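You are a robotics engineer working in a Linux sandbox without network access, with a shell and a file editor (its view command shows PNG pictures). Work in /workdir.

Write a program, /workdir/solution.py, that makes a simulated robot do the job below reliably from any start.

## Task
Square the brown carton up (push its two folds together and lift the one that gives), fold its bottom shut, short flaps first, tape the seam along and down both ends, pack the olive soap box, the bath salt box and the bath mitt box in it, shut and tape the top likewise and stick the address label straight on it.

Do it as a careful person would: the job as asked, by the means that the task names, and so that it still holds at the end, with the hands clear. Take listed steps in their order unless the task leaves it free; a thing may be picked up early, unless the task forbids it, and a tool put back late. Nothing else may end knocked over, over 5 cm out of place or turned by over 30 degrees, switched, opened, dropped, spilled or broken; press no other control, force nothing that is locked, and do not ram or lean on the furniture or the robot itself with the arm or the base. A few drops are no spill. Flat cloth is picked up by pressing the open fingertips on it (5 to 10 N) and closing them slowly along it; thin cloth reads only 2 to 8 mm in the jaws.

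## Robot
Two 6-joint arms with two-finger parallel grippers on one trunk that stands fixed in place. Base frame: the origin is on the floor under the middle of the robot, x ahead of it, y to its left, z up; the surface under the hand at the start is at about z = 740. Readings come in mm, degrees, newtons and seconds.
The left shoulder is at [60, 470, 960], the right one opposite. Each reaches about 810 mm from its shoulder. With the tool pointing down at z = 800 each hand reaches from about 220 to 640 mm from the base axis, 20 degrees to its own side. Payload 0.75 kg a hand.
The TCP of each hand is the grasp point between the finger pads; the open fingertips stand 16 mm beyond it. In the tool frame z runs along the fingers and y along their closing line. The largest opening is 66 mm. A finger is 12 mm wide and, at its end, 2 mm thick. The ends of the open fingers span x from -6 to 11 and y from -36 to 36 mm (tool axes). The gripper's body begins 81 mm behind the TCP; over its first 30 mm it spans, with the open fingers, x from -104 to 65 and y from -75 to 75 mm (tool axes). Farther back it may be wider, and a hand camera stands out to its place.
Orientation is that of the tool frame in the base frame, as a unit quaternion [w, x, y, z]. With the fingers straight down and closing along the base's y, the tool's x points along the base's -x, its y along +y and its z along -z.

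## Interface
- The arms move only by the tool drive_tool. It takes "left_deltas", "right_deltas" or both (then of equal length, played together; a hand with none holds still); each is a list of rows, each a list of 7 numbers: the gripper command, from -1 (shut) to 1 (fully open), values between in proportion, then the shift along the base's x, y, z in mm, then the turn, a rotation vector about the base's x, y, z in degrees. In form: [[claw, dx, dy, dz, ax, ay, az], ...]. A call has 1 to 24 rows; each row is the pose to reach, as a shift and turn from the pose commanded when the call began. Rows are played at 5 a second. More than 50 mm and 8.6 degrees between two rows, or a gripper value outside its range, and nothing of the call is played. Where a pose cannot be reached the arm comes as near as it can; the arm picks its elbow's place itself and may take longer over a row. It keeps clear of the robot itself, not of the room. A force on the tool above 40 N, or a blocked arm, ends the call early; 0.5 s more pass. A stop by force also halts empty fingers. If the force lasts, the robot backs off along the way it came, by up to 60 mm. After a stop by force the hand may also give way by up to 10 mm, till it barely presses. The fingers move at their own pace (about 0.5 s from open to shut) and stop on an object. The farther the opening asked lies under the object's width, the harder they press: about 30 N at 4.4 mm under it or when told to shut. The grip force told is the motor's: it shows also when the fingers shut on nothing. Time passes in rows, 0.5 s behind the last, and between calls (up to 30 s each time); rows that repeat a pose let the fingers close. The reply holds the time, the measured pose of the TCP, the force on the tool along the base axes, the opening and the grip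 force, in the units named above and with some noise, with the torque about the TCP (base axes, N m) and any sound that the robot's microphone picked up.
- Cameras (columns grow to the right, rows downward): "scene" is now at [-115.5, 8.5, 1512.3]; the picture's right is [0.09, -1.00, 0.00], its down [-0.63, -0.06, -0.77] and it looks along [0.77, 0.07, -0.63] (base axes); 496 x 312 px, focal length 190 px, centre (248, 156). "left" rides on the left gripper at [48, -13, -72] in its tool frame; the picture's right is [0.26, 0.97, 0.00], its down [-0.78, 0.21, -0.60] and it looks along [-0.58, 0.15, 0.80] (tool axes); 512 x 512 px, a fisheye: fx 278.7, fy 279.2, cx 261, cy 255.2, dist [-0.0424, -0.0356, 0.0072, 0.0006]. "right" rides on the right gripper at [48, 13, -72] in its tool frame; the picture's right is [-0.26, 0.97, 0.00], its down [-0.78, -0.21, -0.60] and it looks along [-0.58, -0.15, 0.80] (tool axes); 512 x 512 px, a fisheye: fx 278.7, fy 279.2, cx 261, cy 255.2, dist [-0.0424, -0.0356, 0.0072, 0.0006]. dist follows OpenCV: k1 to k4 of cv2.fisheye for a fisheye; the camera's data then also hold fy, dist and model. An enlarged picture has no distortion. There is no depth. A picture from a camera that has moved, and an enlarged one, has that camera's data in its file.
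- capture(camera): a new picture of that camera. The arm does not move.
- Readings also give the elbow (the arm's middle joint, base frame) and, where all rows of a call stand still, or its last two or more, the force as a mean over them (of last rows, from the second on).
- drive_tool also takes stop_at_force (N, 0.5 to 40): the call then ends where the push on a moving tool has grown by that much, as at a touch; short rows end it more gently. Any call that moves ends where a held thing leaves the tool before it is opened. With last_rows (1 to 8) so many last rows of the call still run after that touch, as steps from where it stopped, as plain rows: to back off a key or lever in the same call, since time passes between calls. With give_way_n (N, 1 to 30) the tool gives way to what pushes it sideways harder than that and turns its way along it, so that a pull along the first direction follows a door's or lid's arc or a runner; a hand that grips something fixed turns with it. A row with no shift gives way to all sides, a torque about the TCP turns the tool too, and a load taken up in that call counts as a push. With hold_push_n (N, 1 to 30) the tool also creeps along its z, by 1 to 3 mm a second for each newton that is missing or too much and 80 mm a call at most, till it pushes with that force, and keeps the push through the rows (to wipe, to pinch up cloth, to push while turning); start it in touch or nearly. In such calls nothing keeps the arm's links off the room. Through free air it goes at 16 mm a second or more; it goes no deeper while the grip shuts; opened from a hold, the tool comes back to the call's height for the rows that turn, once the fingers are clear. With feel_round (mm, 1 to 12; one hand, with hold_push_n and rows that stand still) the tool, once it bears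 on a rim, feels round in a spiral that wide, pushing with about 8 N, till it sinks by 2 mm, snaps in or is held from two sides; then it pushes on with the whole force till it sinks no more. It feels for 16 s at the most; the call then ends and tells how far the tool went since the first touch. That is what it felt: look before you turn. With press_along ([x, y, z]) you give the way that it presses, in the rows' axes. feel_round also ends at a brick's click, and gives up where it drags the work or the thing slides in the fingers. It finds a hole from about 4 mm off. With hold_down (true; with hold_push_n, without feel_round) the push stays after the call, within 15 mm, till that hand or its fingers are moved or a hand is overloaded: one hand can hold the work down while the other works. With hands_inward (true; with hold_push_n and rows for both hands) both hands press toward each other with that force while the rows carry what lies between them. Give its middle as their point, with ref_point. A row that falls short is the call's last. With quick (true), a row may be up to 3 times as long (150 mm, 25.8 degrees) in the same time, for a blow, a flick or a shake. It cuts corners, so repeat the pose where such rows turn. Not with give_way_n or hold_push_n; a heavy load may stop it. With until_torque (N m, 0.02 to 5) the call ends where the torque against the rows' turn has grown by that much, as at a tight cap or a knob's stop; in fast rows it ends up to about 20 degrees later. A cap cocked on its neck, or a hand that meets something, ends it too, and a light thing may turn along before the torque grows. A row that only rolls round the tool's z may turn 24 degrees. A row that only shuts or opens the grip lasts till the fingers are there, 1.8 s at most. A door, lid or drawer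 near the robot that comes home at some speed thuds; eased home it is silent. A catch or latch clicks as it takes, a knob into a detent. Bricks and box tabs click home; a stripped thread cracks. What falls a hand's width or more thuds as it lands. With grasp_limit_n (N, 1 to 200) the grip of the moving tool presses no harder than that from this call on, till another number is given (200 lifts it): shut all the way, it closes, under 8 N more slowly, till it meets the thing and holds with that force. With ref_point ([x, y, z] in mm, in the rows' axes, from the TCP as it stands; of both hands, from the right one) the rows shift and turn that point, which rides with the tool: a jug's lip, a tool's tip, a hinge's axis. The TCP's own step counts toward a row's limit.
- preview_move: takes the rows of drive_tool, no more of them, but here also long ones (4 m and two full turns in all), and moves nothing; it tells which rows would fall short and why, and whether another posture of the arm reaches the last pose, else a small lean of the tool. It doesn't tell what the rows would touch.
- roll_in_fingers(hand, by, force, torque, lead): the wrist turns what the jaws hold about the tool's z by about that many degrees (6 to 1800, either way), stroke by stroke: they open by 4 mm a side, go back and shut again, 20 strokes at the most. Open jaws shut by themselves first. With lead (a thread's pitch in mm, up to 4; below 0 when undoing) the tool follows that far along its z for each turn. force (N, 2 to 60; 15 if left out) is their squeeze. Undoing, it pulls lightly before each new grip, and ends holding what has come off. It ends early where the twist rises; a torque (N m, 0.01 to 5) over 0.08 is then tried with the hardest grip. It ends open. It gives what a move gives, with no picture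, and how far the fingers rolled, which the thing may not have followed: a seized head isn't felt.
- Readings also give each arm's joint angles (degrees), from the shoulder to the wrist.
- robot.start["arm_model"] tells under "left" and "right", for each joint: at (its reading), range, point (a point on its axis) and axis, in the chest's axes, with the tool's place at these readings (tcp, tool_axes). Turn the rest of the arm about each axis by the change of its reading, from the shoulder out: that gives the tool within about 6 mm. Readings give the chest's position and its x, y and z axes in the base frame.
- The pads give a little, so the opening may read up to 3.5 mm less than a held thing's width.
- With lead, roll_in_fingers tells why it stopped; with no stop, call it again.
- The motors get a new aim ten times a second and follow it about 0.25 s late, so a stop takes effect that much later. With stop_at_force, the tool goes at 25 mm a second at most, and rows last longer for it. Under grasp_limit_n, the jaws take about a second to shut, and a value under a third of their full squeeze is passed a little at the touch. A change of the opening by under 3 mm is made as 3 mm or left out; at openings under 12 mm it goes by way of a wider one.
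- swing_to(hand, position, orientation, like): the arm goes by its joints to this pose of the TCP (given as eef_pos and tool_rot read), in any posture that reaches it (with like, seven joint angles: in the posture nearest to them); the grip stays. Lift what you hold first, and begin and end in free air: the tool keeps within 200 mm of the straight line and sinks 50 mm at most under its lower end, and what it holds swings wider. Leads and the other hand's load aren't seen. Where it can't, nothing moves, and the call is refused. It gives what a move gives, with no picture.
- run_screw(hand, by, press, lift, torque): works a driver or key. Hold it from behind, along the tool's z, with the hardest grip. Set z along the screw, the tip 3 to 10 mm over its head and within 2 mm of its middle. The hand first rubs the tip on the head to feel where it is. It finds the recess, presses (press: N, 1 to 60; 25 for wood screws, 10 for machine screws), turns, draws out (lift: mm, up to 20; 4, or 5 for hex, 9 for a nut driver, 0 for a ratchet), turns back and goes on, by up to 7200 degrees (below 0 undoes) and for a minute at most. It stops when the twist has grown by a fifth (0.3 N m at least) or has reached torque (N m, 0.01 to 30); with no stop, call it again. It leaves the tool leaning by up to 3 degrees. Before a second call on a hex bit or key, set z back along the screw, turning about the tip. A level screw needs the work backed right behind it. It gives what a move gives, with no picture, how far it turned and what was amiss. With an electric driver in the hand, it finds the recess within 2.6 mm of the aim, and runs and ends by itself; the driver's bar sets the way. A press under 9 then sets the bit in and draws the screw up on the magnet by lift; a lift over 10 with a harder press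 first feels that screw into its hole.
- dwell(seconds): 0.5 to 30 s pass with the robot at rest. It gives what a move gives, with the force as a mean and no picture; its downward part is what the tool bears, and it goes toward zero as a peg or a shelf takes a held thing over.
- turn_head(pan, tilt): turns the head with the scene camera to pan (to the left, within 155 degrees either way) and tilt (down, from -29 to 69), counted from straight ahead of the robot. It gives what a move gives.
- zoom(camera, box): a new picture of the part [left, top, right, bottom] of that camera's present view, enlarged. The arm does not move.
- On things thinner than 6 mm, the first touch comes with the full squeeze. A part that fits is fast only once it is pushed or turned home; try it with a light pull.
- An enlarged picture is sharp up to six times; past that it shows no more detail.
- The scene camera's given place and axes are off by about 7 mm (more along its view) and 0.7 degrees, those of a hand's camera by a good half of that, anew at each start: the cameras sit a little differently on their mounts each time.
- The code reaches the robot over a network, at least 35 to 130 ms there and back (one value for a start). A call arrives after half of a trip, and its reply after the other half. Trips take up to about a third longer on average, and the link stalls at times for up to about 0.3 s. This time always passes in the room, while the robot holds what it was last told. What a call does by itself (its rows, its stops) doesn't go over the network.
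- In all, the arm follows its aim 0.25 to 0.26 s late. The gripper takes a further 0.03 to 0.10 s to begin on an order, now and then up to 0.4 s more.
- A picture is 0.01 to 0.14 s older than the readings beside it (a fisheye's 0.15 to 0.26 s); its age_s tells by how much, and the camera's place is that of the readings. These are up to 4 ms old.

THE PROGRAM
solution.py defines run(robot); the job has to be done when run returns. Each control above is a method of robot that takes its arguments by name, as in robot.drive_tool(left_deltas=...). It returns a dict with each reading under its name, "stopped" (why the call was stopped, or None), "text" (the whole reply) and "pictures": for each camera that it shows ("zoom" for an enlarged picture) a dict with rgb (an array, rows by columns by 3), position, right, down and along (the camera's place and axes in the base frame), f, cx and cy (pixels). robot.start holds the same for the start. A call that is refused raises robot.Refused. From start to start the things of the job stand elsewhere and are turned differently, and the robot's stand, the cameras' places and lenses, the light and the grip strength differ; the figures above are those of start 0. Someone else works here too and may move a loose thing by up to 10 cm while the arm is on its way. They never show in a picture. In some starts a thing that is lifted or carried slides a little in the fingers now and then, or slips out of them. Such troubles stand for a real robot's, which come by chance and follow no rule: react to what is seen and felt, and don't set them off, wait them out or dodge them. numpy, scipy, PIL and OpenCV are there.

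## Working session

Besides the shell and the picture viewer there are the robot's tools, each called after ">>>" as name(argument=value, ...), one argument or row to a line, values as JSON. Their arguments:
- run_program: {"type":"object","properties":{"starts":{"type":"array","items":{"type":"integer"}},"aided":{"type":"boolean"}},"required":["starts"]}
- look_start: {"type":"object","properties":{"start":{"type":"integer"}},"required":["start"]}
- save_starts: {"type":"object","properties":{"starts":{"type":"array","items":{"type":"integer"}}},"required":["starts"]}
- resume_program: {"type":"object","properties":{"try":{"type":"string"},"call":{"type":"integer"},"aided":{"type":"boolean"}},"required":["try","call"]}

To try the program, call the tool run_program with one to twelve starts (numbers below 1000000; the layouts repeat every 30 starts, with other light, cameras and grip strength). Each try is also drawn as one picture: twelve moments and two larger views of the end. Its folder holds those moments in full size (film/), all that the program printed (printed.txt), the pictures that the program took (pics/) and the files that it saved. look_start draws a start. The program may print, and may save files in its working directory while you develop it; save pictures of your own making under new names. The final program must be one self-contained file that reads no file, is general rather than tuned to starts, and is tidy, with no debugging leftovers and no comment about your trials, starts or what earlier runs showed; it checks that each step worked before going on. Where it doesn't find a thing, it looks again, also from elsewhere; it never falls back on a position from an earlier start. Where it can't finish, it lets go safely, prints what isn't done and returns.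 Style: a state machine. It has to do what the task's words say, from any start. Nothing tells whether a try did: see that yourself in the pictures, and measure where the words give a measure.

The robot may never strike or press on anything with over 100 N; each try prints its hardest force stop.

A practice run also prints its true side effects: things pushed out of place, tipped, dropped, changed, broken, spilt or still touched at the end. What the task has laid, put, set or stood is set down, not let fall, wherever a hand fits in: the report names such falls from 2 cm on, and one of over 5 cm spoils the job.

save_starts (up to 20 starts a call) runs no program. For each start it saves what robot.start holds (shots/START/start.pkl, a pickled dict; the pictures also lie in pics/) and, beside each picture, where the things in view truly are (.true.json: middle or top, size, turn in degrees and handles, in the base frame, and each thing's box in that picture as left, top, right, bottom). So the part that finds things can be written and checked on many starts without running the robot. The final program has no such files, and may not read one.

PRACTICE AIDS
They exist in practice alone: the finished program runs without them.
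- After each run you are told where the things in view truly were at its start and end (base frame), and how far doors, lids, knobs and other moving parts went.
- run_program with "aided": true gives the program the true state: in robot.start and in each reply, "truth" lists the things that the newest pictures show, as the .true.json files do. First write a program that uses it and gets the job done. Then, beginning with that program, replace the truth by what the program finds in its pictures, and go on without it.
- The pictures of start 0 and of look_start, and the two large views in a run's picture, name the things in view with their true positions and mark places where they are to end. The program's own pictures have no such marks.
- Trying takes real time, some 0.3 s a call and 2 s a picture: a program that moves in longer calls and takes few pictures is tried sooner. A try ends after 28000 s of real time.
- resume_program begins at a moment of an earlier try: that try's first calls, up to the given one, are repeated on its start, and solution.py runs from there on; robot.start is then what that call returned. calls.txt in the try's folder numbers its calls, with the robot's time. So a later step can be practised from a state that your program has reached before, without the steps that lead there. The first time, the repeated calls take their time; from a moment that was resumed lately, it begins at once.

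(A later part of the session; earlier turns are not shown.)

```bash
cd /workdir; cat src/a_base.py
```

```text
"""Squares a flat carton, tapes its bottom, packs three boxes, tapes its top and labels it.

Millimetres, degrees and newtons throughout, in the robot's base frame.
"""
import itertools
import math
import re
from collections import Counter
from contextlib import suppress
from dataclasses import dataclass, field, replace
from functools import cached_property

import cv2
import numpy as np
from scipy.optimize import least_squares
from scipy.spatial.transform import Rotation

# ---------------------------------------------------------------- geometry

EX, EY, EZ = np.eye(3)
LEFT, RIGHT = "left", "right"


class Trouble(Exception):
    """A step cannot be done as things stand."""


def vec(*values):
    return np.array(values, float)


def norm(v):
    return float(np.linalg.norm(v))


def unit(v):
    return np.asarray(v, float) / norm(v)


def sin(angle):
    return math.sin(math.radians(angle))


def cos(angle):
    return math.cos(math.radians(angle))


def heading(angle):
    return vec(cos(angle), sin(angle), 0)


def bearing(v):
    return math.degrees(math.atan2(v[1], v[0]))


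def wrap(angle, period=360.0):
    return (angle + period / 2) % period - period / 2


def turn_by(rotvec):
    return Rotation.from_rotvec(rotvec, degrees=True).as_matrix()


def turn(axis, angle):
    return turn_by(unit(axis) * angle)


def turn_between(start, end):
    return Rotation.from_matrix(end @ start.T).as_rotvec(degrees=True)


def tool(azimuth, tilt, roll=0.0):
    """Fingers down, their tips swung out by tilt toward azimuth, rolled about themselves."""
    return turn(EZ, azimuth) @ turn(EY, 180 - tilt) @ turn(EZ, roll)


def tool_along(fingers, closing):
    z = unit(fingers)
    y = unit(closing - z * (z @ closing))
    return np.column_stack([np.cross(y, z), y, z])


def tool_leaning(direction, lean, sideways=0.0, closing=None):
    """Fingers down, their tips swung by lean along direction and by sideways to the left of it."""
    left = np.cross(EZ, direction)
    fingers = (sin(lean) * direction - cos(lean) * EZ) * cos(sideways) + sin(sideways) * left
    return tool_along(fingers, direction * cos(lean) + EZ * sin(lean) if closing is None else closing)


def rolled(rot, angle):
    return rot @ turn(EZ, angle)


def wrench(force, lever=(0, 0, 0)):
    return np.concatenate([force, np.cross(lever, force)])


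# ---------------------------------------------------------------- arms

TABLE = 740.0
TIP = 16.0
OPENING = 66.0
SHUT, OPEN = -1.0, 1.0
UPPER_ARM, FOREARM, ELBOW_OFFSET = 305.9, 300.0, 11.31
PAD_MIDDLE = vec(3.3, 0, 0)
HAND = vec(0, 0, 199.7) + PAD_MIDDLE
JOINT_LOW, JOINT_HIGH = vec(-175, -102, 14, -172, -103, -172), vec(175, 69, 176, 172, 124, 172)
JOINT_STIFFNESS = vec(55, 265, 227, 25, 110, 10) * math.radians(1) * 1000
JOINT_STEP = vec(7, 7, 10, 14, 10, 16)
EASY_BEND, LEAST_BEND = 54.0, 36.0
MAX_ROWS = 24
NO_LOAD = np.zeros(6)
TRUNK_EDGE_X, TRUNK_EDGE_Z = 167.0, 825.0
HAND_BALLS = np.array([(0, 40, -72, 55), (0, -40, -72, 55), (-91, 0, -108, 39), (0, 0, -152, 58), (0, 0, -195, 44)])
HAND_CORNERS = np.array([(x, side * y, z) for x, y in ((-104, 22), (-28, 66), (28, 66), (65, 26)) for side in (-1, 1) for z in (-81, -100, -120)])


def hand_balls(aim):
    return aim.pos + (HAND_BALLS[:, :3] - PAD_MIDDLE) @ aim.rot.T


def trunk_gap(aim):
    beyond = np.maximum(hand_balls(aim)[:, [0, 2]] - (TRUNK_EDGE_X, TRUNK_EDGE_Z), 0)
    return np.min(np.hypot(*beyond.T) - HAND_BALLS[:, 3])


def hand_gap(one, other):
    distances = np.linalg.norm(hand_balls(one)[:, None] - hand_balls(other), axis=2)
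    return np.min(distances - HAND_BALLS[:, 3:] - HAND_BALLS[:, 3])


def jaws(width):
    return float(np.clip(2 * width / OPENING - 1, SHUT, OPEN))


@dataclass
class Aim:
    """A waypoint: TCP pose, grip and the wrench that the hand exerts. None keeps the last value."""
    pos: np.ndarray = None
    rot: np.ndarray = None
    grip: float = None
    load: np.ndarray = None

    def after(self, last):
        pairs = zip(vars(self).values(), vars(last).values())
        return Aim(*(old if new is None else new for new, old in pairs))

    def toward(self, other, share):
        return Aim(self.pos + share * (other.pos - self.pos),
                   turn_by(share * turn_between(self.rot, other.rot)) @ self.rot,
                   other.grip, self.load + share * (other.load - self.load))


def filled_in(aims, last):
    """The aims, with more between those that lie far apart."""
    for i, aim in enumerate(aims):
        aim = aim.after(last)
        count = math.ceil(max(norm(aim.pos - last.pos) / 50, norm(turn_between(last.rot, aim.rot)) / 15)) if i else 1
        yield from (last.toward(aim, j / count) for j in range(1, count))
        yield (last := aim)


def tip_at(point, rot, force=(0, 0, 0), grip=None):
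    """Aim that puts the fingertips at point, where they exert force."""
    lever = TIP * rot[:, 2]
    return Aim(point - lever, rot, grip, wrench(np.asarray(force, float), lever))


class Arm:
    """Kinematics of one arm, and the commands that make up for its sag, friction and softness.

    Poses and joint angles are the true ones, which lie by offset off those that the robot reads.
    """

    def __init__(self, side):
        self.side = side
        self.sign = 1 if side == RIGHT else -1
        self.shoulder = vec(60, -470 * self.sign, 960)
        self.pos = self.rot = self.joints = self.width = self.reading = None
        self.aim = self.planned = self.commanded = self.sent = None
        self.offset, self.drag, self.trim = np.zeros((3, 6))
        self.trunk_due = 6.0

    def read(self, reply):
        w, x, y, z = reply[self.side + "_tool_rot"]
        self.reading = (np.array(reply[self.side + "_eef_pos"], float), Rotation.from_quat([x, y, z, w]).as_matrix(),
                        np.delete(np.array(reply[self.side + "_joint angles"], float), 2))
        self.width = reply[self.side + "_width"]
        self.pos, self.rot, self.joints = self.true_state(self.reading, self.offset)

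    def true_state(self, reading, offset):
        pos, rot, q = reading
        (read_pos, read_rot), (true_pos, true_rot) = self.chain(q)[:2], self.chain(q + offset)[:2]
        return pos + rot @ PAD_MIDDLE + true_pos - read_pos, true_rot @ read_rot.T @ rot, q + offset

    def as_read(self, q):
        return Aim(*self.chain(q - self.offset)[:2])

    def as_sent(self, q):
        read = self.as_read(q)
        return read.pos - read.rot @ PAD_MIDDLE, read.rot

    def read_short(self, point):
        """How much nearer to the trunk the robot believes the hand to be than it is, at point."""
        return max(-self.offset[0] * math.radians(1) * abs(point[1] - self.shoulder[1]), 0)

    def adopt_reading(self, grip):
        self.aim = Aim(self.pos, self.rot, grip, NO_LOAD)
        self.planned = self.commanded = self.joints
        self.sent = self.reading[:2]

    def set_offset(self, offset):
        change, self.offset = offset - self.offset, offset
        self.planned, self.commanded = self.planned + change, self.commanded + change
        self.aim = Aim(*self.chain(self.planned)[:2]).after(self.aim)
        self.pos, self.rot, self.joints = self.true_state(self.reading, offset)

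    @property
    def tip(self):
        return self.pos + TIP * self.rot[:, 2]

    @property
    def lag(self):
        return self.aim.pos - self.pos

    def chain(self, q):
        """TCP position and rotation, and each joint's axis and a point on it."""
        base = turn(EZ, self.sign * q[0])
        out, across = base[:, 0], base[:, 1]
        rise, pitch = 90 - ELBOW_OFFSET - q[1], 90 - q[1] - q[2]
        elbow = self.shoulder + UPPER_ARM * (out * cos(rise) + EZ * sin(rise))
        forearm = base @ turn(EY, -pitch) @ turn(EX, self.sign * q[3])
        wrist = elbow + FOREARM * forearm[:, 0]
        rot = forearm @ turn(EY, q[4] + 90) @ turn(EZ, self.sign * q[5])
        axes = np.array([self.sign * EZ, across, across, self.sign * forearm[:, 0], forearm[:, 1],
                         self.sign * rot[:, 2]])
        points = np.array([self.shoulder, self.shoulder, elbow, wrist, wrist, wrist])
        return wrist + rot @ HAND, rot, axes, points

    def solve(self, pos, rot, near=None, flex_sign=1):
        """Joint angles for a pose, or None; the wrist is bent as it is in near, or else by flex_sign."""
        reach = pos - rot @ HAND - self.shoulder
        span = norm(reach)
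        if not 60 < span < UPPER_ARM + FOREARM - 1:
            return None
        lift = math.acos((UPPER_ARM ** 2 + span ** 2 - FOREARM ** 2) / (2 * UPPER_ARM * span))
        bend = math.acos((UPPER_ARM ** 2 + FOREARM ** 2 - span ** 2) / (2 * UPPER_ARM * FOREARM))
        rise = math.degrees(math.asin(reach[2] / span) + lift)
        pitch = rise - 180 + math.degrees(bend)
        local = (turn(EZ, bearing(reach)) @ turn(EY, -pitch)).T @ rot
        options = []
        for side in (flex_sign, -flex_sign):
            flex = side * math.degrees(math.acos(np.clip(local[0, 2], -1, 1)))
            twist = math.degrees(math.atan2(side * local[1, 2], -side * local[2, 2]))
            roll = bearing(((turn(EX, twist) @ turn(EY, flex + 90)).T @ local)[:, 0])
            options.append(vec(self.sign * bearing(reach), 90 - ELBOW_OFFSET - rise,
                               rise + ELBOW_OFFSET - pitch, self.sign * twist, flex, self.sign * roll))
        q = options[0] if near is None else min(options, key=lambda o: abs(wrap(o[3] - near[3])))
        return q if np.all((JOINT_LOW < q - self.offset) & (q - self.offset < JOINT_HIGH)) else None

    def least_bend(self, aims, flex_sign=1, beside=None):
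        """How far the elbow stays bent along aims; 0 if they cannot be followed, or not beside (other arm, its aims).

        The robot keeps its hands off itself by its readings, so there has to be room by these as well as in truth.
        """
        others = [(aim, beside[0].as_read(beside[0].solve(aim.pos, aim.rot))) for aim in beside[1]] if beside else []
        near, least = None, 180.0
        for aim in filled_in(aims, self.aim):
            q = self.solve(aim.pos, aim.rot, near, flex_sign)
            if q is None or (near is not None and np.abs(q - near).max() > 60):
                return 0.0
            read, angles = self.as_read(q), q - self.offset
            if min(abs(q[4]), abs(angles[4])) < 7 or max(abs(angles[[3, 5]])) > 167:
                return 0.0
            if min(trunk_gap(aim) + 4, trunk_gap(self.as_read(q + self.yielding(q, aim.load)))) < self.trunk_due or any(
                    min(hand_gap(aim, other) + 8, hand_gap(read, other_read)) < 4 for other, other_read in others):
                return 0.0
            near, least = q, min(least, q[2])
        return least

    def yielding(self, q, load):
        """How far the joints give under a load."""
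        pos, _, axes, points = self.chain(q)
        return (np.cross(axes, pos - points) @ load[:3] + axes @ load[3:]) / JOINT_STIFFNESS

    def sag_and_friction(self, q):
        _, rot, axes, _ = self.chain(q)
        z, x = axes @ np.cross(EZ, rot[:, 2]), axes @ np.cross(EZ, rot[:, 0])
        upper, fore = sin(q[1] + ELBOW_OFFSET), sin(q[1] + q[2])
        sag = vec(0, 0.948 * upper + 0.78 * fore + 0.132 * z[2] - 0.168, 0.228 * fore + 0.138 * z[2] + 0.168,
                  0.468 * z[3] - 0.048 * x[3] - 0.03, 0.14 * z[4] - 0.077 * x[4] - 0.017, -0.17 * x[5] - 0.02)
        friction = vec(0.13, 0.216 + 0.519 * abs(sag[1]), 0.42, 0.15 + 0.19 * abs(sag[3]), 0.23, 0.14)
        return sag, 0.9 * friction

    def advance(self, aim, q=None):
        """Take aim as the next one, and return the joint angles to command for it."""
        q = self.solve(aim.pos, aim.rot, self.planned) if q is None else q
        if q is None:
            raise Trouble(f"the {self.side} arm cannot reach {np.round(aim.pos)}")
        loaded = q + self.yielding(q, aim.load)
        travel = loaded - self.planned - self.yielding(self.planned, self.aim.load)
        self.drag = np.clip(self.drag + travel / 0.08, -1, 1)
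        self.aim, self.planned = aim, q
        sag, friction = self.sag_and_friction(q)
        return loaded - sag + friction * self.drag + self.trim

    def is_one_row(self, start, end):
        start, end = self.as_read(start), self.as_read(end)
        return norm(end.pos - start.pos) < 45 and norm(turn_between(start.rot, end.rot)) < 7.8

    def deltas(self, rows):
        """Rows of joint angles and grip, in the form that drive_tool takes."""
        (pos, rot), poses = self.sent, [self.as_sent(row[:6]) for row in rows]
        self.commanded, self.sent = rows[-1][:6], poses[-1]
        return [[float(row[6]), *(p - pos).tolist(), *turn_between(rot, r).tolist()] for row, (p, r) in zip(rows, poses)]

    def correct(self):
        """Learn from where the joints have come to rest."""
        q = self.solve(self.pos, self.rot, self.planned)
        error = self.planned - (self.joints if q is None else q)
        for j in np.flatnonzero(np.abs(error) > 0.05):
            if error[j] * self.drag[j] > 0 and abs(self.drag[j]) > 0.5:
                self.trim[j] += np.clip(error[j], -1.5, 1.5)
            else:
                self.drag[j] = 0.8 * np.sign(error[j])


def sample(track, time):
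    index = min(max(math.ceil(time - 1e-9), 1), len(track) - 1)
    share = np.clip(index - time, 0, 1)
    return np.append(track[index, :6] + share * (track[index - 1, :6] - track[index, :6]), track[index, 6])


def eased(tracks, start, end, care):
    """Times along the arms' tracks for one call. A straight elbow that starts abruptly reads as a blow."""
    times = [start, start]
    while times[-1] < end and len(times) < MAX_ROWS + 2:
        rate = 1 / care
        for arm, track in tracks.items():
            before, here, ahead = (sample(track, t)[:6] for t in (times[-2], times[-1], times[-1] + 1))
            step = np.abs(ahead - here) + 1e-9
            speed = max((here[2] - before[2]) * np.sign(ahead[2] - here[2]), 0)
            top_speed = np.interp(here[2], (45, 60, 75, 100), (1.2, 2.4, 4.5, 10)) / care
            rate = min(rate, min(speed + top_speed / 2, top_speed) / step[2], np.min(JOINT_STEP / step))
        while not all(arm.is_one_row(*(sample(track, t)[:6] for t in (times[-1], times[-1] + rate))) for arm, track in tracks.items()):
            rate *= 0.7
        times.append(min(times[-1] + rate, end))
    return times[2:]


class Rig:
    """Both arms of the robot."""

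    def __init__(self, robot):
        self.robot = robot
        self.left, self.right = Arm(LEFT), Arm(RIGHT)
        self.rips = 0
        self.read(robot.start)
        for arm in self.arms:
            arm.adopt_reading(jaws(arm.width))

    @property
    def arms(self):
        return self.left, self.right

    def read(self, reply):
        for arm in self.arms:
            arm.read(reply)
        self.rips += len(re.findall(r"\brip\b", reply["text"]))
        return reply

    def wait(self, seconds):
        parts = math.ceil(seconds / 30)
        for _ in range(parts):
            self.read(self.robot.dwell(seconds=seconds / parts))

    def swing(self, arm, aim, flex_sign=1):
        """Through free air, by the joints."""
        aim = replace(aim.after(arm.aim), grip=arm.aim.grip)
        q = arm.solve(aim.pos, aim.rot, flex_sign=flex_sign)
        if q is None:
            raise Trouble(f"the {arm.side} arm cannot reach {np.round(aim.pos)}")
        arm.trim = np.zeros(6)
        arm.commanded = arm.advance(aim, q)
        arm.sent = pos, rot = arm.as_sent(arm.commanded)
        x, y, z, w = Rotation.from_matrix(rot).as_quat().tolist()
        try:
            reply = self.read(self.robot.swing_to(hand=arm.side, position=pos.tolist(), orientation=[w, x, y, z],
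                                                  like=np.insert(q - arm.offset, 2, 0).tolist()))
        except self.robot.Refused as refusal:
            reply = {"stopped": str(refusal)}
        if reply["stopped"]:
            self.give_up(reply["stopped"])

    def move(self, routes, step=28.0, swivel=6.0, pause=0, **options):
        """Drive the arms along their waypoints together, in rows of at most step and swivel."""
        routes = {arm: route if isinstance(route, list) else [route] for arm, route in routes.items()}
        rows = {arm: [] for arm in routes}
        for i in range(max(map(len, routes.values()))):
            legs = {arm: (arm.aim, route[min(i, len(route) - 1)].after(arm.aim)) for arm, route in routes.items()}
            count = max(max(norm(b.pos - a.pos) / step, norm(turn_between(a.rot, b.rot)) / swivel,
                            norm(b.load[:3] - a.load[:3]) / 4, 1) for a, b in legs.values())
            count = math.ceil(count - 1e-6)
            for arm, (a, b) in legs.items():
                for j in range(count):
                    rows[arm].append(np.append(arm.advance(a.toward(b, (j + 1) / count)), b.grip))
        self.play({arm: poses + poses[-1:] * pause for arm, poses in rows.items()}, options)

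    def play(self, rows, options, care=1):
        """Send rows of joint angles and grip. After a stop by force, go on more gently, twice at most."""
        tracks = {arm: np.array([np.append(arm.commanded, track[0][6]), *track]) for arm, track in rows.items()}
        end, now = len(next(iter(rows.values()))), 0.0
        while now < end:
            times = eased(tracks, now, end, care)
            deltas = {arm.side + "_deltas": arm.deltas([sample(track, t) for t in times]) for arm, track in tracks.items()}
            reply = self.read(self.robot.drive_tool(**deltas, **options))
            forced = re.search(r"row (\d+).*the force on the tool passed", reply["stopped"] or "")
            if forced and care < 4:
                return self.play(self.remainder(tracks, max(int(times[int(forced[1]) - 1]) - 2, 0)), options, 2 * care)
            for arm in tracks:
                arm.trunk_due += 3 * bool(re.search(arm.side + " hand out of reach.*body", reply["text"]))
            if reply["stopped"] or "out of reach" in reply["text"]:
                self.give_up(reply["stopped"] or "out of reach")
            now = times[-1]

    def remainder(self, tracks, first):
        """Rows that lead both arms from where they were stopped back onto their tracks."""
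        count, rows = len(next(iter(tracks.values()))) - first, {}
        for arm in self.arms:
            rest = tracks[arm][first:] if arm in tracks else np.tile(np.append(arm.commanded, arm.aim.grip), (count, 1))
            rows[arm] = [*np.linspace(np.append(arm.joints, rest[0, 6]), rest[0], 4)[1:-1], *rest]
            arm.commanded, arm.sent = arm.joints, arm.reading[:2]
        return rows

    def give_up(self, reason):
        for arm in self.arms:
            arm.adopt_reading(arm.aim.grip)
        raise Trouble(f"a move was stopped ({reason})")

    def go(self, arm, *route, **options):
        self.move({arm: list(route)}, **options)

    def shift(self, arm, offset, **options):
        self.go(arm, Aim(arm.aim.pos + offset), **options)

    def grip(self, arm, grip, **options):
        self.go(arm, Aim(grip=grip), pause=4, **options)

    def settle(self, *arms, tolerance=1.0):
        for _ in range(4):
            astray = [arm for arm in arms if norm(arm.lag) > tolerance]
            if not astray:
                return
            if any(norm(arm.lag) > 14 for arm in astray):
                self.give_up("something is in the way")
            for arm in astray:
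                arm.correct()
            self.move({arm: Aim() for arm in astray})

    def lower(self, arms, most, step=3.0):
        """Sink till the hands, or what they hold, are borne; tells whether it came to that."""
        for _ in range(math.ceil(most / step)):
            before = [arm.pos[2] for arm in arms]
            self.move({arm: Aim(arm.aim.pos - step * EZ) for arm in arms}, pause=1)
            if any(z - arm.pos[2] < 0.35 * step and arm.lag[2] < -3.5 for z, arm in zip(before, arms)):
                return True
        return False

    def press(self, arm, force):
        """Push with the fingertips from where they are."""
        self.go(arm, tip_at(arm.pos + TIP * arm.aim.rot[:, 2], arm.aim.rot, force))

    def relax(self, *arms):
        self.move({arm: Aim(load=NO_LOAD) for arm in arms})
```

```bash
cd /workdir; cat src/b_model.py
```

```text
# ---------------------------------------------------------------- the things

LENGTH, WIDTH, HEIGHT, FLAP, CARD = 200.0, 140.0, 96.0, 70.0, 3.5
FRONT, RIGHT_WALL, BACK, LEFT_WALL = range(4)
BOTTOM, TOP = -1, 1
BACK_BOTTOM = (BACK, BOTTOM)
WORK_HEADING = 150.0


@dataclass
class Carton:
    """Origin: middle of the front wall's inner face. Axes: along it, bottom to top, and inward."""
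    origin: np.ndarray
    axes: np.ndarray
    shear: float = 2.0
    flaps: dict = field(default_factory=lambda: {(w, e): 0.0 for w in range(4) for e in (BOTTOM, TOP)})

    def point(self, u, v, w):
        return self.origin + self.axes @ vec(u, v, w)

    @property
    def middle(self):
        return self.point(WIDTH / 2 * cos(self.shear), 0, WIDTH / 2 * sin(self.shear))

    @property
    def lying(self):
        return abs(self.axes[2, 2]) > 0.5

    def wall_frame(self, wall):
        """Middle of a wall's inner face, the vector along it and its outward normal."""
        long, short = self.axes @ vec(LENGTH, 0, 0), self.axes @ vec(cos(self.shear), 0, sin(self.shear)) * WIDTH
        along, across = ((long, -short), (short, long), (-long, short), (-short, -long))[wall]
        return self.middle + across / 2, along, np.cross(self.axes[:, 1], unit(along))

    def flap_frame(self, flap):
        """Middle of a flap's hinge, the vector along it, the way to its free edge and its outward normal."""
        middle, along, normal = self.wall_frame(flap[0])
        axial, angle = flap[1] * self.axes[:, 1], self.flaps[flap]
        facing = normal * cos(angle) + axial * sin(angle)
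        hinge = middle + axial * (HEIGHT / 2 - flap[0] % 2 * CARD) + CARD / 2 * (normal - facing)
        return hinge, along, axial * cos(angle) - normal * sin(angle), facing

    def panels(self):
        """Corners of the inner faces of all walls and flaps, and their outward normals."""
        short = WIDTH * vec(cos(self.shear), 0, sin(self.shear))
        starts = np.array([-LENGTH / 2 * EX, LENGTH / 2 * EX, LENGTH / 2 * EX + short, short - LENGTH / 2 * EX])
        ends = starts[[1, 2, 3, 0]]
        outward = (ends - starts)[:, ::-1] * (1, 0, -1) / vec(LENGTH, WIDTH, LENGTH, WIDTH)[:, None]
        half = (HEIGHT / 2 - vec(0, CARD, 0, CARD))[:, None] * EY
        faces, normals = [[starts - half, ends - half, ends + half, starts + half]], [outward]
        for end in (BOTTOM, TOP):
            angles = np.radians([[self.flaps[wall, end]] for wall in range(4)])
            normals.append(outward * np.cos(angles) + end * EY * np.sin(angles))
            out = FLAP * (end * EY * np.cos(angles) - outward * np.sin(angles))
            hinge = end * half + CARD / 2 * (outward - normals[-1])
            faces.append([starts + hinge, ends + hinge, ends + hinge + out, starts + hinge + out])
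        return self.origin + np.hstack(faces).swapaxes(0, 1) @ self.axes.T, np.vstack(normals) @ self.axes.T

    def with_flaps(self, angles):
        return replace(self, flaps={**self.flaps, **angles})

    def moved(self, spot, angle):
        """The same carton, slid to spot and turned by angle."""
        spin = turn(EZ, angle)
        return replace(self, origin=np.append(spot[:2], self.middle[2]) + spin @ (self.origin - self.middle), axes=spin @ self.axes)

    def is_near(self, other, distance, angle):
        return norm(self.middle - other.middle) < distance and norm(turn_between(self.axes, other.axes)) < angle

    def standing(self, spot, direction, bottom_up):
        u, v = -heading(direction), -EZ if bottom_up else EZ
        moved = replace(self, origin=np.zeros(3), axes=np.column_stack([u, v, np.cross(u, v)]))
        height = HEIGHT / 2 + (FLAP + 1 if bottom_up else CARD / 2)
        return replace(moved, origin=vec(spot[0], spot[1], TABLE + height) - moved.middle)


@dataclass(frozen=True)
class BoxKind:
    """Its length, thickness and height; its place along the carton; the hand's tilts that fit in there."""
    name: str
    colour: str
    size: tuple
    slot: float
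    tilts: tuple


BOARD = (180, 220, 8)
BOX_FACES = np.array([(1, 3, 7, 5), (0, 1, 3, 2), (4, 5, 7, 6), (0, 1, 5, 4), (2, 3, 7, 6)])
BOXES = (BoxKind("olive soap box", "green", (85, 36, 56), -2, ((3, 0), (6, 3), (8, 6))),
         BoxKind("bath salt box", "pink", (70, 42, 66), 48, ((3, 10), (5, 15), (8, 20))),
         BoxKind("bath mitt box", "blue", (100, 30, 62), -50, ((3, -10), (3, -5), (3, 0), (8, 0))))


@dataclass
class Box:
    kind: BoxKind
    top: np.ndarray
    yaw: float

    @property
    def corners(self):
        signs = np.array([(i, j, k) for i in (-0.5, 0.5) for j in (-0.5, 0.5) for k in (-1, 0)])
        return self.top + signs * self.kind.size @ turn(EZ, self.yaw).T


LABEL_LENGTH, LABEL_WIDTH, LABEL_PINCH, FEEDER_Z = 90.0, 60.0, 13.0, TABLE + 75


@dataclass
class Label:
    """Along points from the end that is pinched to the other one."""
    middle: np.ndarray
    along: np.ndarray

    @property
    def corners(self):
        across = np.cross(EZ, self.along)
        return np.array([self.middle + (i * LABEL_LENGTH * self.along + j * LABEL_WIDTH * across) / 2
                         for i, j in ((-1, -1), (1, -1), (1, 1), (-1, 1))])

    def pinched(self, grasp):
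        pitch, aside, roll = grasp
        rot = tool(bearing(self.along), 90 - pitch, roll)
        return tip_at(self.middle - (LABEL_LENGTH / 2 - LABEL_PINCH) * self.along, turn(rot[:, 1] * np.sign(rot[2, 1]), aside) @ rot)


GUN_WEIGHT, ROLLER_RADIUS, GUN_TILT, GUN_LYING_Z = 5.0, 12.5, 30.0, TABLE + 29
ROLLER, GUN_MASS_CENTRE, GUN_GRASP = vec(137, -51, 0), vec(15, -5, 0), vec(-54, -18, -21)
GUN_NOSE, ROLL, ROLL_RADIUS = vec(144, -58, -29), vec(35, 8, 0), 52.5


def cylinder(middle, radius, half_length):
    return np.array([middle + radius * heading(a) + end * half_length * EZ for a in range(0, 360, 18) for end in (-1, 1)])


HANDLE_SHAPE = np.array([(x + math.copysign(dx, x + 94), -18 + y * dy, z * dz) for x in (-152, -28) for y in (-1, 1) for z in (-1, 1)
                         for dx, dy, dz in ((3, 8, 12), (0, 11, 12), (0, 8, 15))])
HUB_SHAPE, ROLL_SHAPE = cylinder(ROLL + 25 * EZ, 37, 0.5), cylinder(ROLL, ROLL_RADIUS, 24)


@dataclass
class Gun:
    """Axes: from handle to nose, from roller to blade, and upward as it lies. Once held, also the tool's pose in these."""
    origin: np.ndarray
    axes: np.ndarray
    hand_pos: np.ndarray = None
    hand_rot: np.ndarray = None

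    def aim(self, roller, axes, force=(0, 0, 0), borne=1.0):
        """Aim that carries the gun with its roller at a point, where it exerts force."""
        lever = axes @ (ROLLER - self.hand_pos)
        load = wrench(borne * GUN_WEIGHT * EZ, axes @ (GUN_MASS_CENTRE - self.hand_pos)) + wrench(np.asarray(force, float), lever)
        return Aim(roller - lever, axes @ self.hand_rot, SHUT, load)

    def hanging(self, roller, run, lean, force=(0, 0, 0)):
        """The same with the nose down and the handle leaning ahead along run."""
        nose, up = -sin(lean) * run - cos(lean) * EZ, np.cross(EZ, run)
        return self.aim(roller, np.column_stack([nose, np.cross(up, nose), up]), force)

    def tipped(self, angle, height=0.0):
        """Aim with the gun tipped up on its nose, where it lies: so its weight does not twist it in the jaws."""
        axes = turn(EZ, -0.65 * angle) @ turn(self.axes @ heading(55), angle) @ self.axes
        nose = self.origin + self.axes @ GUN_NOSE + height * EZ
        return self.aim(nose + axes @ (ROLLER - GUN_NOSE), axes, (0, 0, 0 if height else -2))


def outline(middle, yaw, size):
    """Points round a level rectangle."""
    steps = np.linspace(-0.5, 0.5, 15)
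    edges = np.array([point for end in (-0.5, 0.5) for step in steps for point in ((end, step), (step, end))])
    return middle + (edges * size[:2]) @ turn(EZ, yaw)[:, :2].T


@dataclass
class Lane:
    """The free part of the table: x of its front and back, the trunk's extra due, and what bounds it on either side."""
    front: float
    back: float
    margin: float
    gun: Gun
    boxes: list

    @property
    def gun_side(self):
        return (self.gun.origin + self.gun.axes @ ROLL)[1] + ROLL_RADIUS

    @property
    def box_side(self):
        return min(box.corners[:, 1].min() for box in self.boxes)

    @property
    def board(self):
        """Points round the board that the boxes stand on."""
        return outline(np.mean([box.top for box in self.boxes], axis=0), self.boxes[0].yaw, BOARD)

    @property
    def nearest(self):
        """Least x of a lying carton's middle that leaves room for a hand in front of it."""
        return max(self.front + 142, 450 + self.margin)

    def room(self, aims):
        """How near to the boxes and the tape gun a hand's body comes at these aims."""
        points = np.vstack([aim.pos + HAND_CORNERS @ aim.rot.T for aim in aims])
        gaps = [np.abs((points - box.top) @ turn(EZ, box.yaw)) - vec(*box.kind.size[:2], 0) / 2 for box in self.boxes]
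        for gap, box in zip(gaps, self.boxes):
            gap[:, 2] = points[:, 2] - box.top[2]
        local = (points - self.gun.origin) @ self.gun.axes
        gaps += [np.abs(local - (-94, -18, 0)) - (59, 11, 15),
                 np.column_stack([np.hypot(*(local - ROLL)[:, :2].T) - ROLL_RADIUS, local[:, 2] - 29])]
        return min(gap.max(axis=1).min() for gap in gaps)

    def flat_place(self, carton):
        """Where the flat carton lies free, with room for a finger beside its right fold; None if it does so now."""
        gun = self.gun
        roll = gun.origin + (ROLL + ROLL_RADIUS * np.array([heading(a) for a in range(0, 360, 10)])) @ gun.axes.T
        handle = outline(gun.origin + gun.axes @ vec(-94, -18, 0), bearing(gun.axes[:, 0]), (118, 22))
        things = np.vstack([self.board, roll, handle])

        def cost(place):
            x, y, yaw = place
            local = (things - (x, y, 0)) @ turn(EZ, yaw)
            beyond = np.abs(local[:, :2] - (WIDTH / 2, 0)) - ((LENGTH + WIDTH) / 2, HEIGHT / 2 + FLAP)
            finger = np.hypot(local[:, 0] - LENGTH / 2 - WIDTH - 18, local[:, 1] + 34).min()
            far = x + HEIGHT / 2 + FLAP + max(-100 * cos(yaw), 240 * cos(yaw))
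            lacking = vec(14 - beyond.max(axis=1).min(), 42 - finger, far + 8 - self.back, self.nearest - x - 60 * cos(yaw))
            return np.sum(np.maximum(lacking, 0) ** 2 * (1, 1, 6, 1)) + ((x - self.nearest) / 4) ** 2 + ((yaw + 90) / 1.5) ** 2 + ((y - 40) / 25) ** 2

        x, y, yaw = min(itertools.product(range(410, 496, 6), range(-60, 280, 6), (-98, -94, -90, -86, -82)), key=cost)
        if cost((*carton.origin[:2], bearing(carton.axes[:, 0]))) > cost((x, y, yaw)) + 45:
            return Carton(vec(x, y, TABLE + CARD), turn(EZ, yaw))

    def squaring_place(self):
        low, high = self.gun_side + 205, self.box_side - 215
        x = min(self.nearest, self.back - 124)
        return vec(x, np.clip(0, low, high) if low < high else (low + high) / 2, TABLE + CARD)

    def standing_place(self, wish, leftmost):
        """A spot for the standing carton and the heading of its seam."""
        x = max(360, self.front + 86)
        y = max(min(wish - (x - 360) / 2, leftmost), self.gun.origin[1] + 192)
        return vec(x, y, TABLE), WORK_HEADING + 0.06 * max(y, 0)

    def taping_place(self):
        return self.standing_place(-5, self.box_side - 220)

    def turning_places(self):
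        spot, _ = self.taping_place()
        changes = sorted(itertools.product((0, 15, 30, -15), (0, -12, 12, -24, 24, -36), (0, 9, -9, 18)), key=norm)
        return [(vec(max(spot[0], 385) + dx, spot[1] + dy, TABLE), 162.0 + angle) for dx, dy, angle in changes]

    def packing_place(self):
        return self.standing_place(25, self.board[:, 1].min() - 122)
```

```bash
cd /workdir; cat src/c_eye.py
```

```text
# ---------------------------------------------------------------- pictures

PICTURE_SIZE = vec(496, 312)
FINGER_SHAPE = np.array([(x, y, TIP - back) for back in (0, 70) for x in (-5 - 0.3 * back, 5 + 0.17 * back) for y in (0.8, 1.8 + 0.39 * back)])


def ramp(values, low, high):
    return np.clip((values - low) / (high - low), 0, 1)


@dataclass
class Camera:
    """Its axes are rows: the picture's right, its down and the view."""
    position: np.ndarray
    axes: np.ndarray
    focal: float
    centre: np.ndarray

    @classmethod
    def of(cls, data):
        return cls(np.array(data["position"], float), np.array([data["right"], data["down"], data["along"]], float),
                   data["f"], vec(data["cx"], data["cy"]) - 0.5)

    def corrected(self, error):
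        return replace(self, position=self.position + error[3:] @ self.axes, axes=turn_by(error[:3]) @ self.axes)

    def project(self, points):
        local = (points - self.position) @ self.axes.T
        return self.centre + self.focal * local[..., :2] / local[..., 2:]

    def on_level(self, pixel, z):
        ray = np.append((pixel - self.centre) / self.focal, 1) @ self.axes
        return self.position + ray * (z - self.position[2]) / ray[2]

    def scale(self, point):
        """Pixels to the millimetre there."""
        return self.focal / ((point - self.position) @ self.axes[2])


class Picture:
    """A picture of the head camera. Its colours are judged against the table's, which takes out the light."""

    def __init__(self, camera, rgb, table_colour):
        self.camera = camera
        self.tone = np.log((rgb + 4.0) / (table_colour + 4)).astype(np.float32)
        red, blue = self.tone[..., 0] - self.tone[..., 1], self.tone[..., 2] - self.tone[..., 1]
        self.light = self.tone.max(axis=2)
        self.warmth = red - blue
        grey = 1 - ramp(np.maximum(np.abs(red - 0.03), np.abs(blue - 0.03)), 0.12, 0.2)
        self.colours = {
            "card": ramp(red, 0.08, 0.18) * ramp(-blue, 0.09, 0.19) * ramp(red, 1.1, 0.9),
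            "red": ramp(red, 0.6, 0.8) * ramp(blue, -0.36, -0.24),
            "amber": ramp(red, 0.25, 0.4) * ramp(-blue, 0.33, 0.45),
            "green": ramp(-red, 0.15, 0.3) * ramp(-blue, 0.12, 0.27),
            "pink": ramp(red, 0.18, 0.3) * ramp(blue, -0.08, 0.04) * ramp(red, 0.95, 0.8),
            "blue": ramp(blue - red, 0.3, 0.5) * ramp(blue, 0.15, 0.3),
            "white": grey * ramp(self.tone.min(axis=2), 0.08, 0.22),
            "table": grey * ramp(red, 0.07, 0.04) * ramp(self.light, -0.8, -0.6) * ramp(self.light, 0.35, 0.25)}
        self.colours["dark"] = (1 - self.colours["card"]) * ramp(self.light, -0.4, -0.55)

    def evidence(self, colour, *unsure):
        """From 1 where the colour shows to -1 where another one does; 0 on those that may hide it."""
        own = self.colours[colour]
        hidden = np.clip(sum((self.colours[name] for name in unsure), np.zeros_like(own)), 0, 1)
        return own - (1 - own) * (1 - hidden)

    def values(self, image, points):
        """What an image of this picture's size holds where points show; 0 outside it."""
        pixels = self.camera.project(points).astype(np.float32)
        found = cv2.remap(image, pixels.reshape(-1, pixels.shape[-2], 2), None, cv2.INTER_LINEAR)
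        return found.reshape(points.shape[:-1] + image.shape[2:])

    def silhouette(self, shapes):
        """Mask of the convex shapes, each given by its corners."""
        mask = np.zeros(self.light.shape, np.uint8)
        for shape in shapes:
            pixels = np.round(16 * self.camera.project(shape)).astype(np.int32)
            cv2.fillConvexPoly(mask, cv2.convexHull(pixels), 1, shift=4)
        return mask

    def total(self, image, shapes):
        mask = self.silhouette(shapes)
        return cv2.mean(image, mask)[0] * cv2.countNonZero(mask)

    def share(self, image, shapes):
        return cv2.mean(image, self.silhouette(shapes))[0]

    def blob(self, colour, region, z):
        """Middle of the largest patch of a colour that lies in a region, if it is at the height z; or None."""
        mask = (self.colours[colour] > 0.5) * self.silhouette([region])
        count, _, stats, middles = cv2.connectedComponentsWithStats(cv2.morphologyEx(mask, cv2.MORPH_CLOSE, np.ones((3, 3))))
        areas = stats[1:, cv2.CC_STAT_AREA] / self.camera.scale(region.mean(axis=0)) ** 2
        return self.camera.on_level(middles[1 + areas.argmax()], z) if count > 1 and areas.max() > 500 else None

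    @cached_property
    def slopes(self):
        """Gradients of light and of warmth, but for those round the robot's hands."""
        clear = cv2.erode(1 - self.colours["dark"], np.ones((5, 5)))
        return np.dstack([clear * cv2.Sobel(cv2.GaussianBlur(image, (0, 0), 1.2), -1, dx, 1 - dx, scale=1 / 8)
                          for image in (self.light, self.warmth) for dx in (1, 0)]), clear

    def edge_support(self, faces):
        """How well the picture bears out those edges of the flat faces that the faces themselves do not hide."""
        eye = self.camera.position
        starts, ends = faces.reshape(-1, 3), np.roll(faces, -1, axis=1).reshape(-1, 3)
        points = starts[:, None] + np.linspace(0.06, 0.94, 9)[:, None] * (ends - starts)[:, None]
        sides = faces[:, 1] - faces[:, 0], faces[:, 3] - faces[:, 0]
        frames = np.linalg.inv(np.stack([*sides, eye - faces[:, 0]], axis=2))
        local = np.einsum("fij,epj->epfi", frames, points - eye)
        reach = -1 / np.minimum(local[..., 2], -1e-9)
        hidden = ((reach < 0.992) & (np.abs(local[..., :2] * reach[..., None] - 0.5) < 0.5).all(axis=3)).any(axis=2)
        runs = self.camera.project(ends) - self.camera.project(starts)
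        slopes, clear = (self.values(image, points) for image in self.slopes)
        lengths = np.linalg.norm(runs, axis=1, keepdims=True)
        across = np.abs(slopes[..., ::2] * runs[:, None, 1:] - slopes[..., 1::2] * runs[:, None, :1]).sum(axis=2)
        return np.sum(~hidden * (lengths * across / (across + 0.04 * lengths + 1e-9) - 0.3 * lengths * clear)) / 9

    def fingertips(self, pos, rot, width, reach):
        """Where the ends of the open fingers show, within reach of where this pose puts them, and how plainly."""
        half = 36
        darkness = cv2.copyMakeBorder(2 * ramp(np.exp(self.light), 0.8, 0.4) - 1, *[200] * 4, cv2.BORDER_CONSTANT, value=0)
        scores, tips = [], []
        for side in (-1, 1):
            pixels = self.camera.project(pos + ((FINGER_SHAPE + width / 2 * EY) * (1, side, 1)) @ rot.T)
            tips.append(pixels[:4].mean(axis=0))
            fine = np.zeros((8 * (2 * half + 1),) * 2, np.uint8)
            cv2.fillConvexPoly(fine, cv2.convexHull(np.round(8 * (pixels - tips[-1] + half + 0.5) - 0.5).astype(np.int32)), 255)
            finger = cv2.resize(fine, None, fx=1 / 8, fy=1 / 8, interpolation=cv2.INTER_AREA).astype(np.float32)
            weight = cv2.getGaussianKernel(2 * half + 1, norm(pixels[4:].mean(axis=0) - tips[-1]) / 4, cv2.CV_32F)
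            template = (finger - cv2.GaussianBlur(finger, (0, 0), 2)) * weight * weight.T
            window = cv2.getRectSubPix(darkness, (2 * (half + reach) + 1,) * 2, tuple(tips[-1] + 200))
            scores.append(cv2.matchTemplate(window, template / np.abs(template).sum(), cv2.TM_CCORR))
        spread = np.ones((19, 19), np.uint8)
        both = cv2.dilate(scores[0], spread) + cv2.dilate(scores[1], spread)
        near = cv2.dilate(np.uint8(both == both.max()), spread)
        peaks = [cv2.minMaxLoc(cv2.resize(score * near, None, fx=4, fy=4, interpolation=cv2.INTER_CUBIC)) for score in scores]
        return (np.array([tip + (np.array(peak[3]) - 1.5) / 4 - reach for tip, peak in zip(tips, peaks)]),
                np.array([peak[1] for peak in peaks]))


def climb(score, start, steps, levels):
    """Pattern search for the highest score, with steps that are halved levels times."""
    best = np.array(start, float)
    top = score(best)
    for level in range(levels):
        for _ in range(20):
            origin = best
            for move in [*np.diag(np.asarray(steps) / 2 ** level), None]:
                for trial in (best + move, best - move) if move is not None else (2 * best - origin,):
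                    value = score(trial)
                    if value > top:
                        best, top = trial, value
                        break
            if best is origin:
                break
    return top, best


def fit_carton(picture, prior, flaps=(), wide=False):
    """The carton near prior, with its shear and the given flaps' angles, and the length of its edges that show."""
    evidence = picture.evidence("card", "dark", "green", "pink", "blue", "red")

    def carton(x):
        sheared = replace(prior, shear=prior.shear + x[3] * (prior.shear > 10)).with_flaps({f: x[4 + i] for i, f in enumerate(flaps)})
        return sheared.moved(prior.middle + vec(x[0], x[1], 0), x[2])

    def slabs(x):
        faces, normals = carton(x).panels()
        return np.hstack([faces, faces + CARD * normals[:, None]]), normals

    def outline_score(x):
        return picture.total(evidence, slabs(x)[0]) - (0.2 if prior.lying else 2) * x[3] ** 2 - 1e4 * max(abs(x[2]) - 75, 0)

    def edge_score(x):
        corners, normals = slabs(x)
        outside = np.sum(normals * (picture.camera.position - corners[:, 0]), axis=1) > 0
        return picture.edge_support(np.where(outside[:, None, None], corners[:, 4:], corners[:, :4]))

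    def full_score(x):
        return outline_score(x) + 4 * edge_score(x)

    rest = [prior.flaps[flap] for flap in flaps]
    starts = [(0, 0, angle, 0) for angle in ((0, -30, 30, -60, 60) if wide else (0,))]
    _, x = max((climb(lambda x: outline_score([*x, *rest]), start, (24, 24, 10, 12), 3) for start in starts), key=lambda fit: fit[0])
    x = np.append(x, rest)
    for rounds in range(2):
        _, x[:4] = climb(lambda pose: full_score([*pose, *x[4:]]), x[:4], (3, 3, 2, 2), 3)
        for i in range(4, len(x)):
            x[i] = max(np.arange(-60, 96, 3), key=lambda angle: full_score(np.where(np.arange(len(x)) == i, angle, x)))
        if not flaps:
            break
    not_card = picture.share(np.maximum(-evidence, 0), slabs(x)[0])
    return carton(x), edge_score(x) / picture.camera.scale(prior.middle) - 3000 * max(not_card - 0.07, 0)


def fit_box(picture, kind, spot, foot=TABLE + BOARD[2]):
    colours = picture.colours
    evidence = colours[kind.colour] + 0.3 * (1 - sum(colours[other.colour] for other in BOXES)) - 1.3 * (colours["table"] + colours["card"])

    def box(x):
        return Box(kind, vec(x[0], x[1], foot + kind.size[2]), x[2])

    def score(x):
        return picture.total(evidence, [box(x).corners]) + 4 * picture.edge_support(box(x).corners[BOX_FACES])

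    _, x = max((climb(lambda x: picture.total(evidence, [box(x).corners]), (*spot[:2], yaw), (12, 12, 16), 3) for yaw in range(0, 180, 45)),
               key=lambda fit: fit[0])
    _, x = climb(score, x, (2, 2, 3), 3)
    return box(x), picture.share(colours[kind.colour], [box(x).corners])


def gun_score(picture):
    """How well a gun at an origin and with axes covers the red of its handle and hub, and the amber of its tape."""
    red, amber = picture.evidence("red", "dark"), picture.evidence("amber", "dark")
    roll = np.maximum(red, amber)

    def score(origin, axes):
        handle, hub, tape = (origin + shape @ axes.T for shape in (HANDLE_SHAPE, HUB_SHAPE, ROLL_SHAPE))
        return picture.total(red, [handle, hub]) + picture.total(roll, [tape])

    return score


def fit_gun(picture, spot):
    score = gun_score(picture)

    def gun(x):
        axes = turn(EZ, x[2])
        return Gun(vec(x[0], x[1], GUN_LYING_Z) - axes @ ROLL, axes)

    _, x = max((climb(lambda x: score(gun(x).origin, gun(x).axes), (*spot[:2], yaw), (12, 12, 8), 6) for yaw in (0, -25, 25, -50, 50)),
               key=lambda fit: fit[0])
    found = gun(x)
    handle, hub = (found.origin + shape @ found.axes.T for shape in (HANDLE_SHAPE, HUB_SHAPE))
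    return found, min(picture.share(picture.colours["red"], [hub]), 1 + picture.share(np.minimum(picture.evidence("red", "dark"), 0), [handle]))


def fit_label(picture, spot):
    evidence = cv2.morphologyEx(picture.evidence("white"), cv2.MORPH_CLOSE, np.ones((7, 7)))

    def label(x):
        return Label(vec(x[0], x[1], spot[2]), heading(x[2]))

    def score(x):
        return picture.total(evidence, [label(x).corners]) + 4 * picture.edge_support(label(x).corners[None])

    _, x = max((climb(lambda x: picture.total(evidence, [label(x).corners]), (*spot[:2], yaw), (8, 8, 12), 3) for yaw in (0, -45, 45, 90)),
               key=lambda fit: fit[0])
    _, x = climb(score, (*x[:2], wrap(x[2], 180)), (1, 1, 1.5), 3)
    return label(x), picture.share(evidence, [label(x).corners])


# ---------------------------------------------------------------- the eye

HEAD_TILT, HEAD_PANS = 50.0, (0.0, 18.0, -18.0)
CAMERA_SPREAD, OFFSET_SPREAD = vec(0.45, 0.45, 0.45, 4, 4, 7), vec(1.4, 0.3, 0.3, 3, 1.3, 2.7)
WORK_MIDDLE = vec(430, 0, TABLE)
PLAIN_EDGES, LEAST_EDGES = 480.0, 300.0


def region(x_range, y_range, z):
    return np.array([(x, y, z) for x in x_range for y in y_range], float)


def grid(xs, ys):
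    return np.stack(np.broadcast_arrays(xs[None], ys[:, None], TABLE), axis=2)


class Eye:
    """Finds things with the head camera, and calibrates that camera and the arms against each other."""

    def __init__(self, rig):
        self.rig, self.robot = rig, rig.robot
        self.camera = self.table_colour = self.pan = None
        self.error = np.zeros(6)
        self.sightings, self.touches = [], []

    def face(self, pan):
        if pan == self.pan:
            return
        self.robot.turn_head(pan=pan, tilt=HEAD_TILT)
        data = self.robot.capture(camera="scene")["pictures"]["scene"]
        self.pan, self.camera = pan, Camera.of(data)
        if self.table_colour is None:
            tones = Picture(self.camera, data["rgb"], vec(120, 128, 120))
            samples = tones.values(data["rgb"], grid(np.arange(330, 600, 10), np.arange(-600, 600, 10))).reshape(-1, 3) + 1.0
            greyish = np.abs(np.log(samples[:, ::2] / samples[:, 1:2]) + 0.06).max(axis=1) < 0.15
            self.table_colour = np.median(samples[greyish], axis=0)

    def zoom(self, point, half_width):
        camera = self.camera.corrected(self.error)
        half = min(half_width * camera.scale(point) / PICTURE_SIZE[0], 0.5) * PICTURE_SIZE
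        middle = np.clip(camera.project(point), half, PICTURE_SIZE - half)
        data = self.robot.zoom(camera="scene", box=[round(v) for v in (*(middle - half), *(middle + half))])["pictures"]["zoom"]
        return Camera.of(data), data["rgb"]

    def picture(self, camera, rgb):
        return Picture(camera.corrected(self.error), rgb, self.table_colour)

    def look(self, point, half_width):
        return self.picture(*self.zoom(point, half_width))

    def overview(self):
        return self.look(WORK_MIDDLE, 760)

    def search(self, name, attempt):
        """The first thing that attempt finds, while the head looks from one side and the other."""
        for pan in HEAD_PANS:
            self.face(pan)
            found = attempt()
            if found is not None:
                return found
        raise Trouble(f"the {name} is not to be seen")

    # ------------------------------------------------------------ calibration

    def sight_hand(self, arm):
        self.sightings.append((arm, arm.reading, arm.width, *self.zoom(arm.pos, 180)))

    def note_touch(self, arm, z):
        self.touches.append((arm, arm.reading, z))

    def calibrate(self):
        """Fit the camera's error and the joints' offsets to the sighted fingertips and the touches of the table."""
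        arms = self.rig.arms

        def pose(x, arm, reading):
            return arm.true_state(reading, x[6:].reshape(2, 6)[arms.index(arm)])[:2]

        def residuals(x):
            misses = []
            for (arm, reading, width, camera, _), (pixels, plainness) in zip(self.sightings, seen):
                pos, rot = pose(x, arm, reading)
                ends = pos + np.array([(0, side * (width / 2 + 1.3), TIP) for side in (-1, 1)]) @ rot.T
                misses.append((camera.corrected(x[:6]).project(ends) - pixels) / camera.scale(pos) * (plainness > 0.3)[:, None])
            heights = [pos[2] + TIP * rot[2, 2] - z for arm, reading, z in self.touches for pos, rot in [pose(x, arm, reading)]]
            misses = np.ravel(misses) / 0.8
            return np.concatenate([np.sign(misses) * np.sqrt(loss(misses ** 2)), heights,
                                   x / np.r_[CAMERA_SPREAD, OFFSET_SPREAD, OFFSET_SPREAD]])

        def mild(square):
            return 2 * np.sqrt(1 + square) - 2

        x = np.concatenate([self.error, *(arm.offset for arm in arms)])
        for reach, loss in ((52, mild), (12, mild), (8, np.log1p))[2 * bool(x.any()):]:
            seen = [self.picture(camera, rgb).fingertips(*pose(x, arm, reading), width, reach)
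                    for arm, reading, width, camera, rgb in self.sightings]
            fit = least_squares(residuals, x)
            x, self.error = fit.x, fit.x[:6]
        for arm, offset in zip(arms, x[6:].reshape(2, 6)):
            arm.set_offset(offset)
        misses = np.linalg.norm(fit.fun[:4 * len(seen)].reshape(-1, 2, 2), axis=2)
        good = (0 < misses) & (misses < 1.7)
        return [int(good[[sighting[0] is arm for sighting in self.sightings]].sum()) for arm in arms]

    # ------------------------------------------------------------ things

    def flat_carton(self):
        return self.likeliest([Carton(vec(440, y, TABLE + CARD), turn(EZ, -95)) for y in (20, 160)])

    def likeliest(self, guesses, *flaps):
        """The carton, from the rough guess that fits it best; of its flaps, those given are measured too."""
        def attempt():
            picture = self.look(guesses[0].middle, 520)
            rough, _ = max((fit_carton(picture, guess, wide=True) for guess in guesses), key=lambda fit: fit[1])
            carton, edges = fit_carton(self.look(rough.middle, 300), rough, flaps)
            return carton if edges > LEAST_EDGES else None

        return self.search("carton", attempt)

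    def carton(self, prior, *flaps):
        self.face(0)
        carton, edges = fit_carton(self.look(prior.middle, 300), prior, flaps)
        return carton if edges > PLAIN_EDGES and norm(carton.middle - prior.middle) < 40 else self.likeliest([prior], *flaps)

    def is_raised(self, carton, flap):
        """Whether a flap of the flat carton casts a shadow on the one below it."""
        picture = self.look(carton.middle, 300)
        hinge, along, out, _ = carton.with_flaps({flap: 0.0}).flap_frame(flap)
        points = hinge + np.linspace(-0.35, 0.35, 15)[:, None] * along + np.arange(-60, 58, 3)[:, None, None] * out
        light = picture.values(picture.light, points).mean(axis=1)
        print("  shadow", round(float(np.median(light) - light.min()), 2))
        return np.median(light) - light.min() > 0.5

    def find(self, name, colour, place, half_width, fit, least_share):
        """A thing that shows as a patch of colour in a region: where that lies, then the thing's shape fitted to it."""
        def attempt():
            spot = self.overview().blob(colour, place, place[0, 2])
            if spot is not None:
                thing, share = fit(self.look(spot, half_width), spot)
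                return thing if share > least_share else None

        return self.search(name, attempt)

    def gun(self):
        return self.find("tape gun", "red", region((230, 720), (-560, 20), GUN_LYING_Z), 270, fit_gun, 0.55)

    def box(self, kind):
        return self.find(kind.name, kind.colour, region((200, 780), (40, 700), TABLE + 45), 190,
                         lambda picture, spot: fit_box(picture, kind, spot), 0.3)

    def label(self):
        return self.find("label", "white", region((250, 600), (-700, -250), FEEDER_Z), 180, fit_label, 0.8)

    def lane(self):
        """The table's front edge, the foot of the leaflet that stands behind the work, and what lies on either side."""
        picture = self.overview()
        xs, ys = np.arange(204, 800, 2), np.arange(-450, 450, 6)
        table = picture.values(picture.colours["table"] * (picture.light > -0.35), grid(xs, ys)) > 0.5
        front = np.percentile(xs[cv2.erode(np.uint8(table), np.ones((1, 5)), anchor=(0, 0)).argmax(axis=1)], 30)
        white = np.uint8(picture.values(picture.colours["white"], grid(xs, ys)) > 0.5) * (np.abs(ys - 70) < 200)[:, None]
        board = cv2.morphologyEx(white, cv2.MORPH_OPEN, np.ones((5, 5))).any(axis=0) & (xs > 500)
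        return Lane(front, xs[board][0] if board.any() else xs[-1], self.rig.left.read_short(WORK_MIDDLE), self.gun(),
                    [self.box(kind) for kind in BOXES])
```

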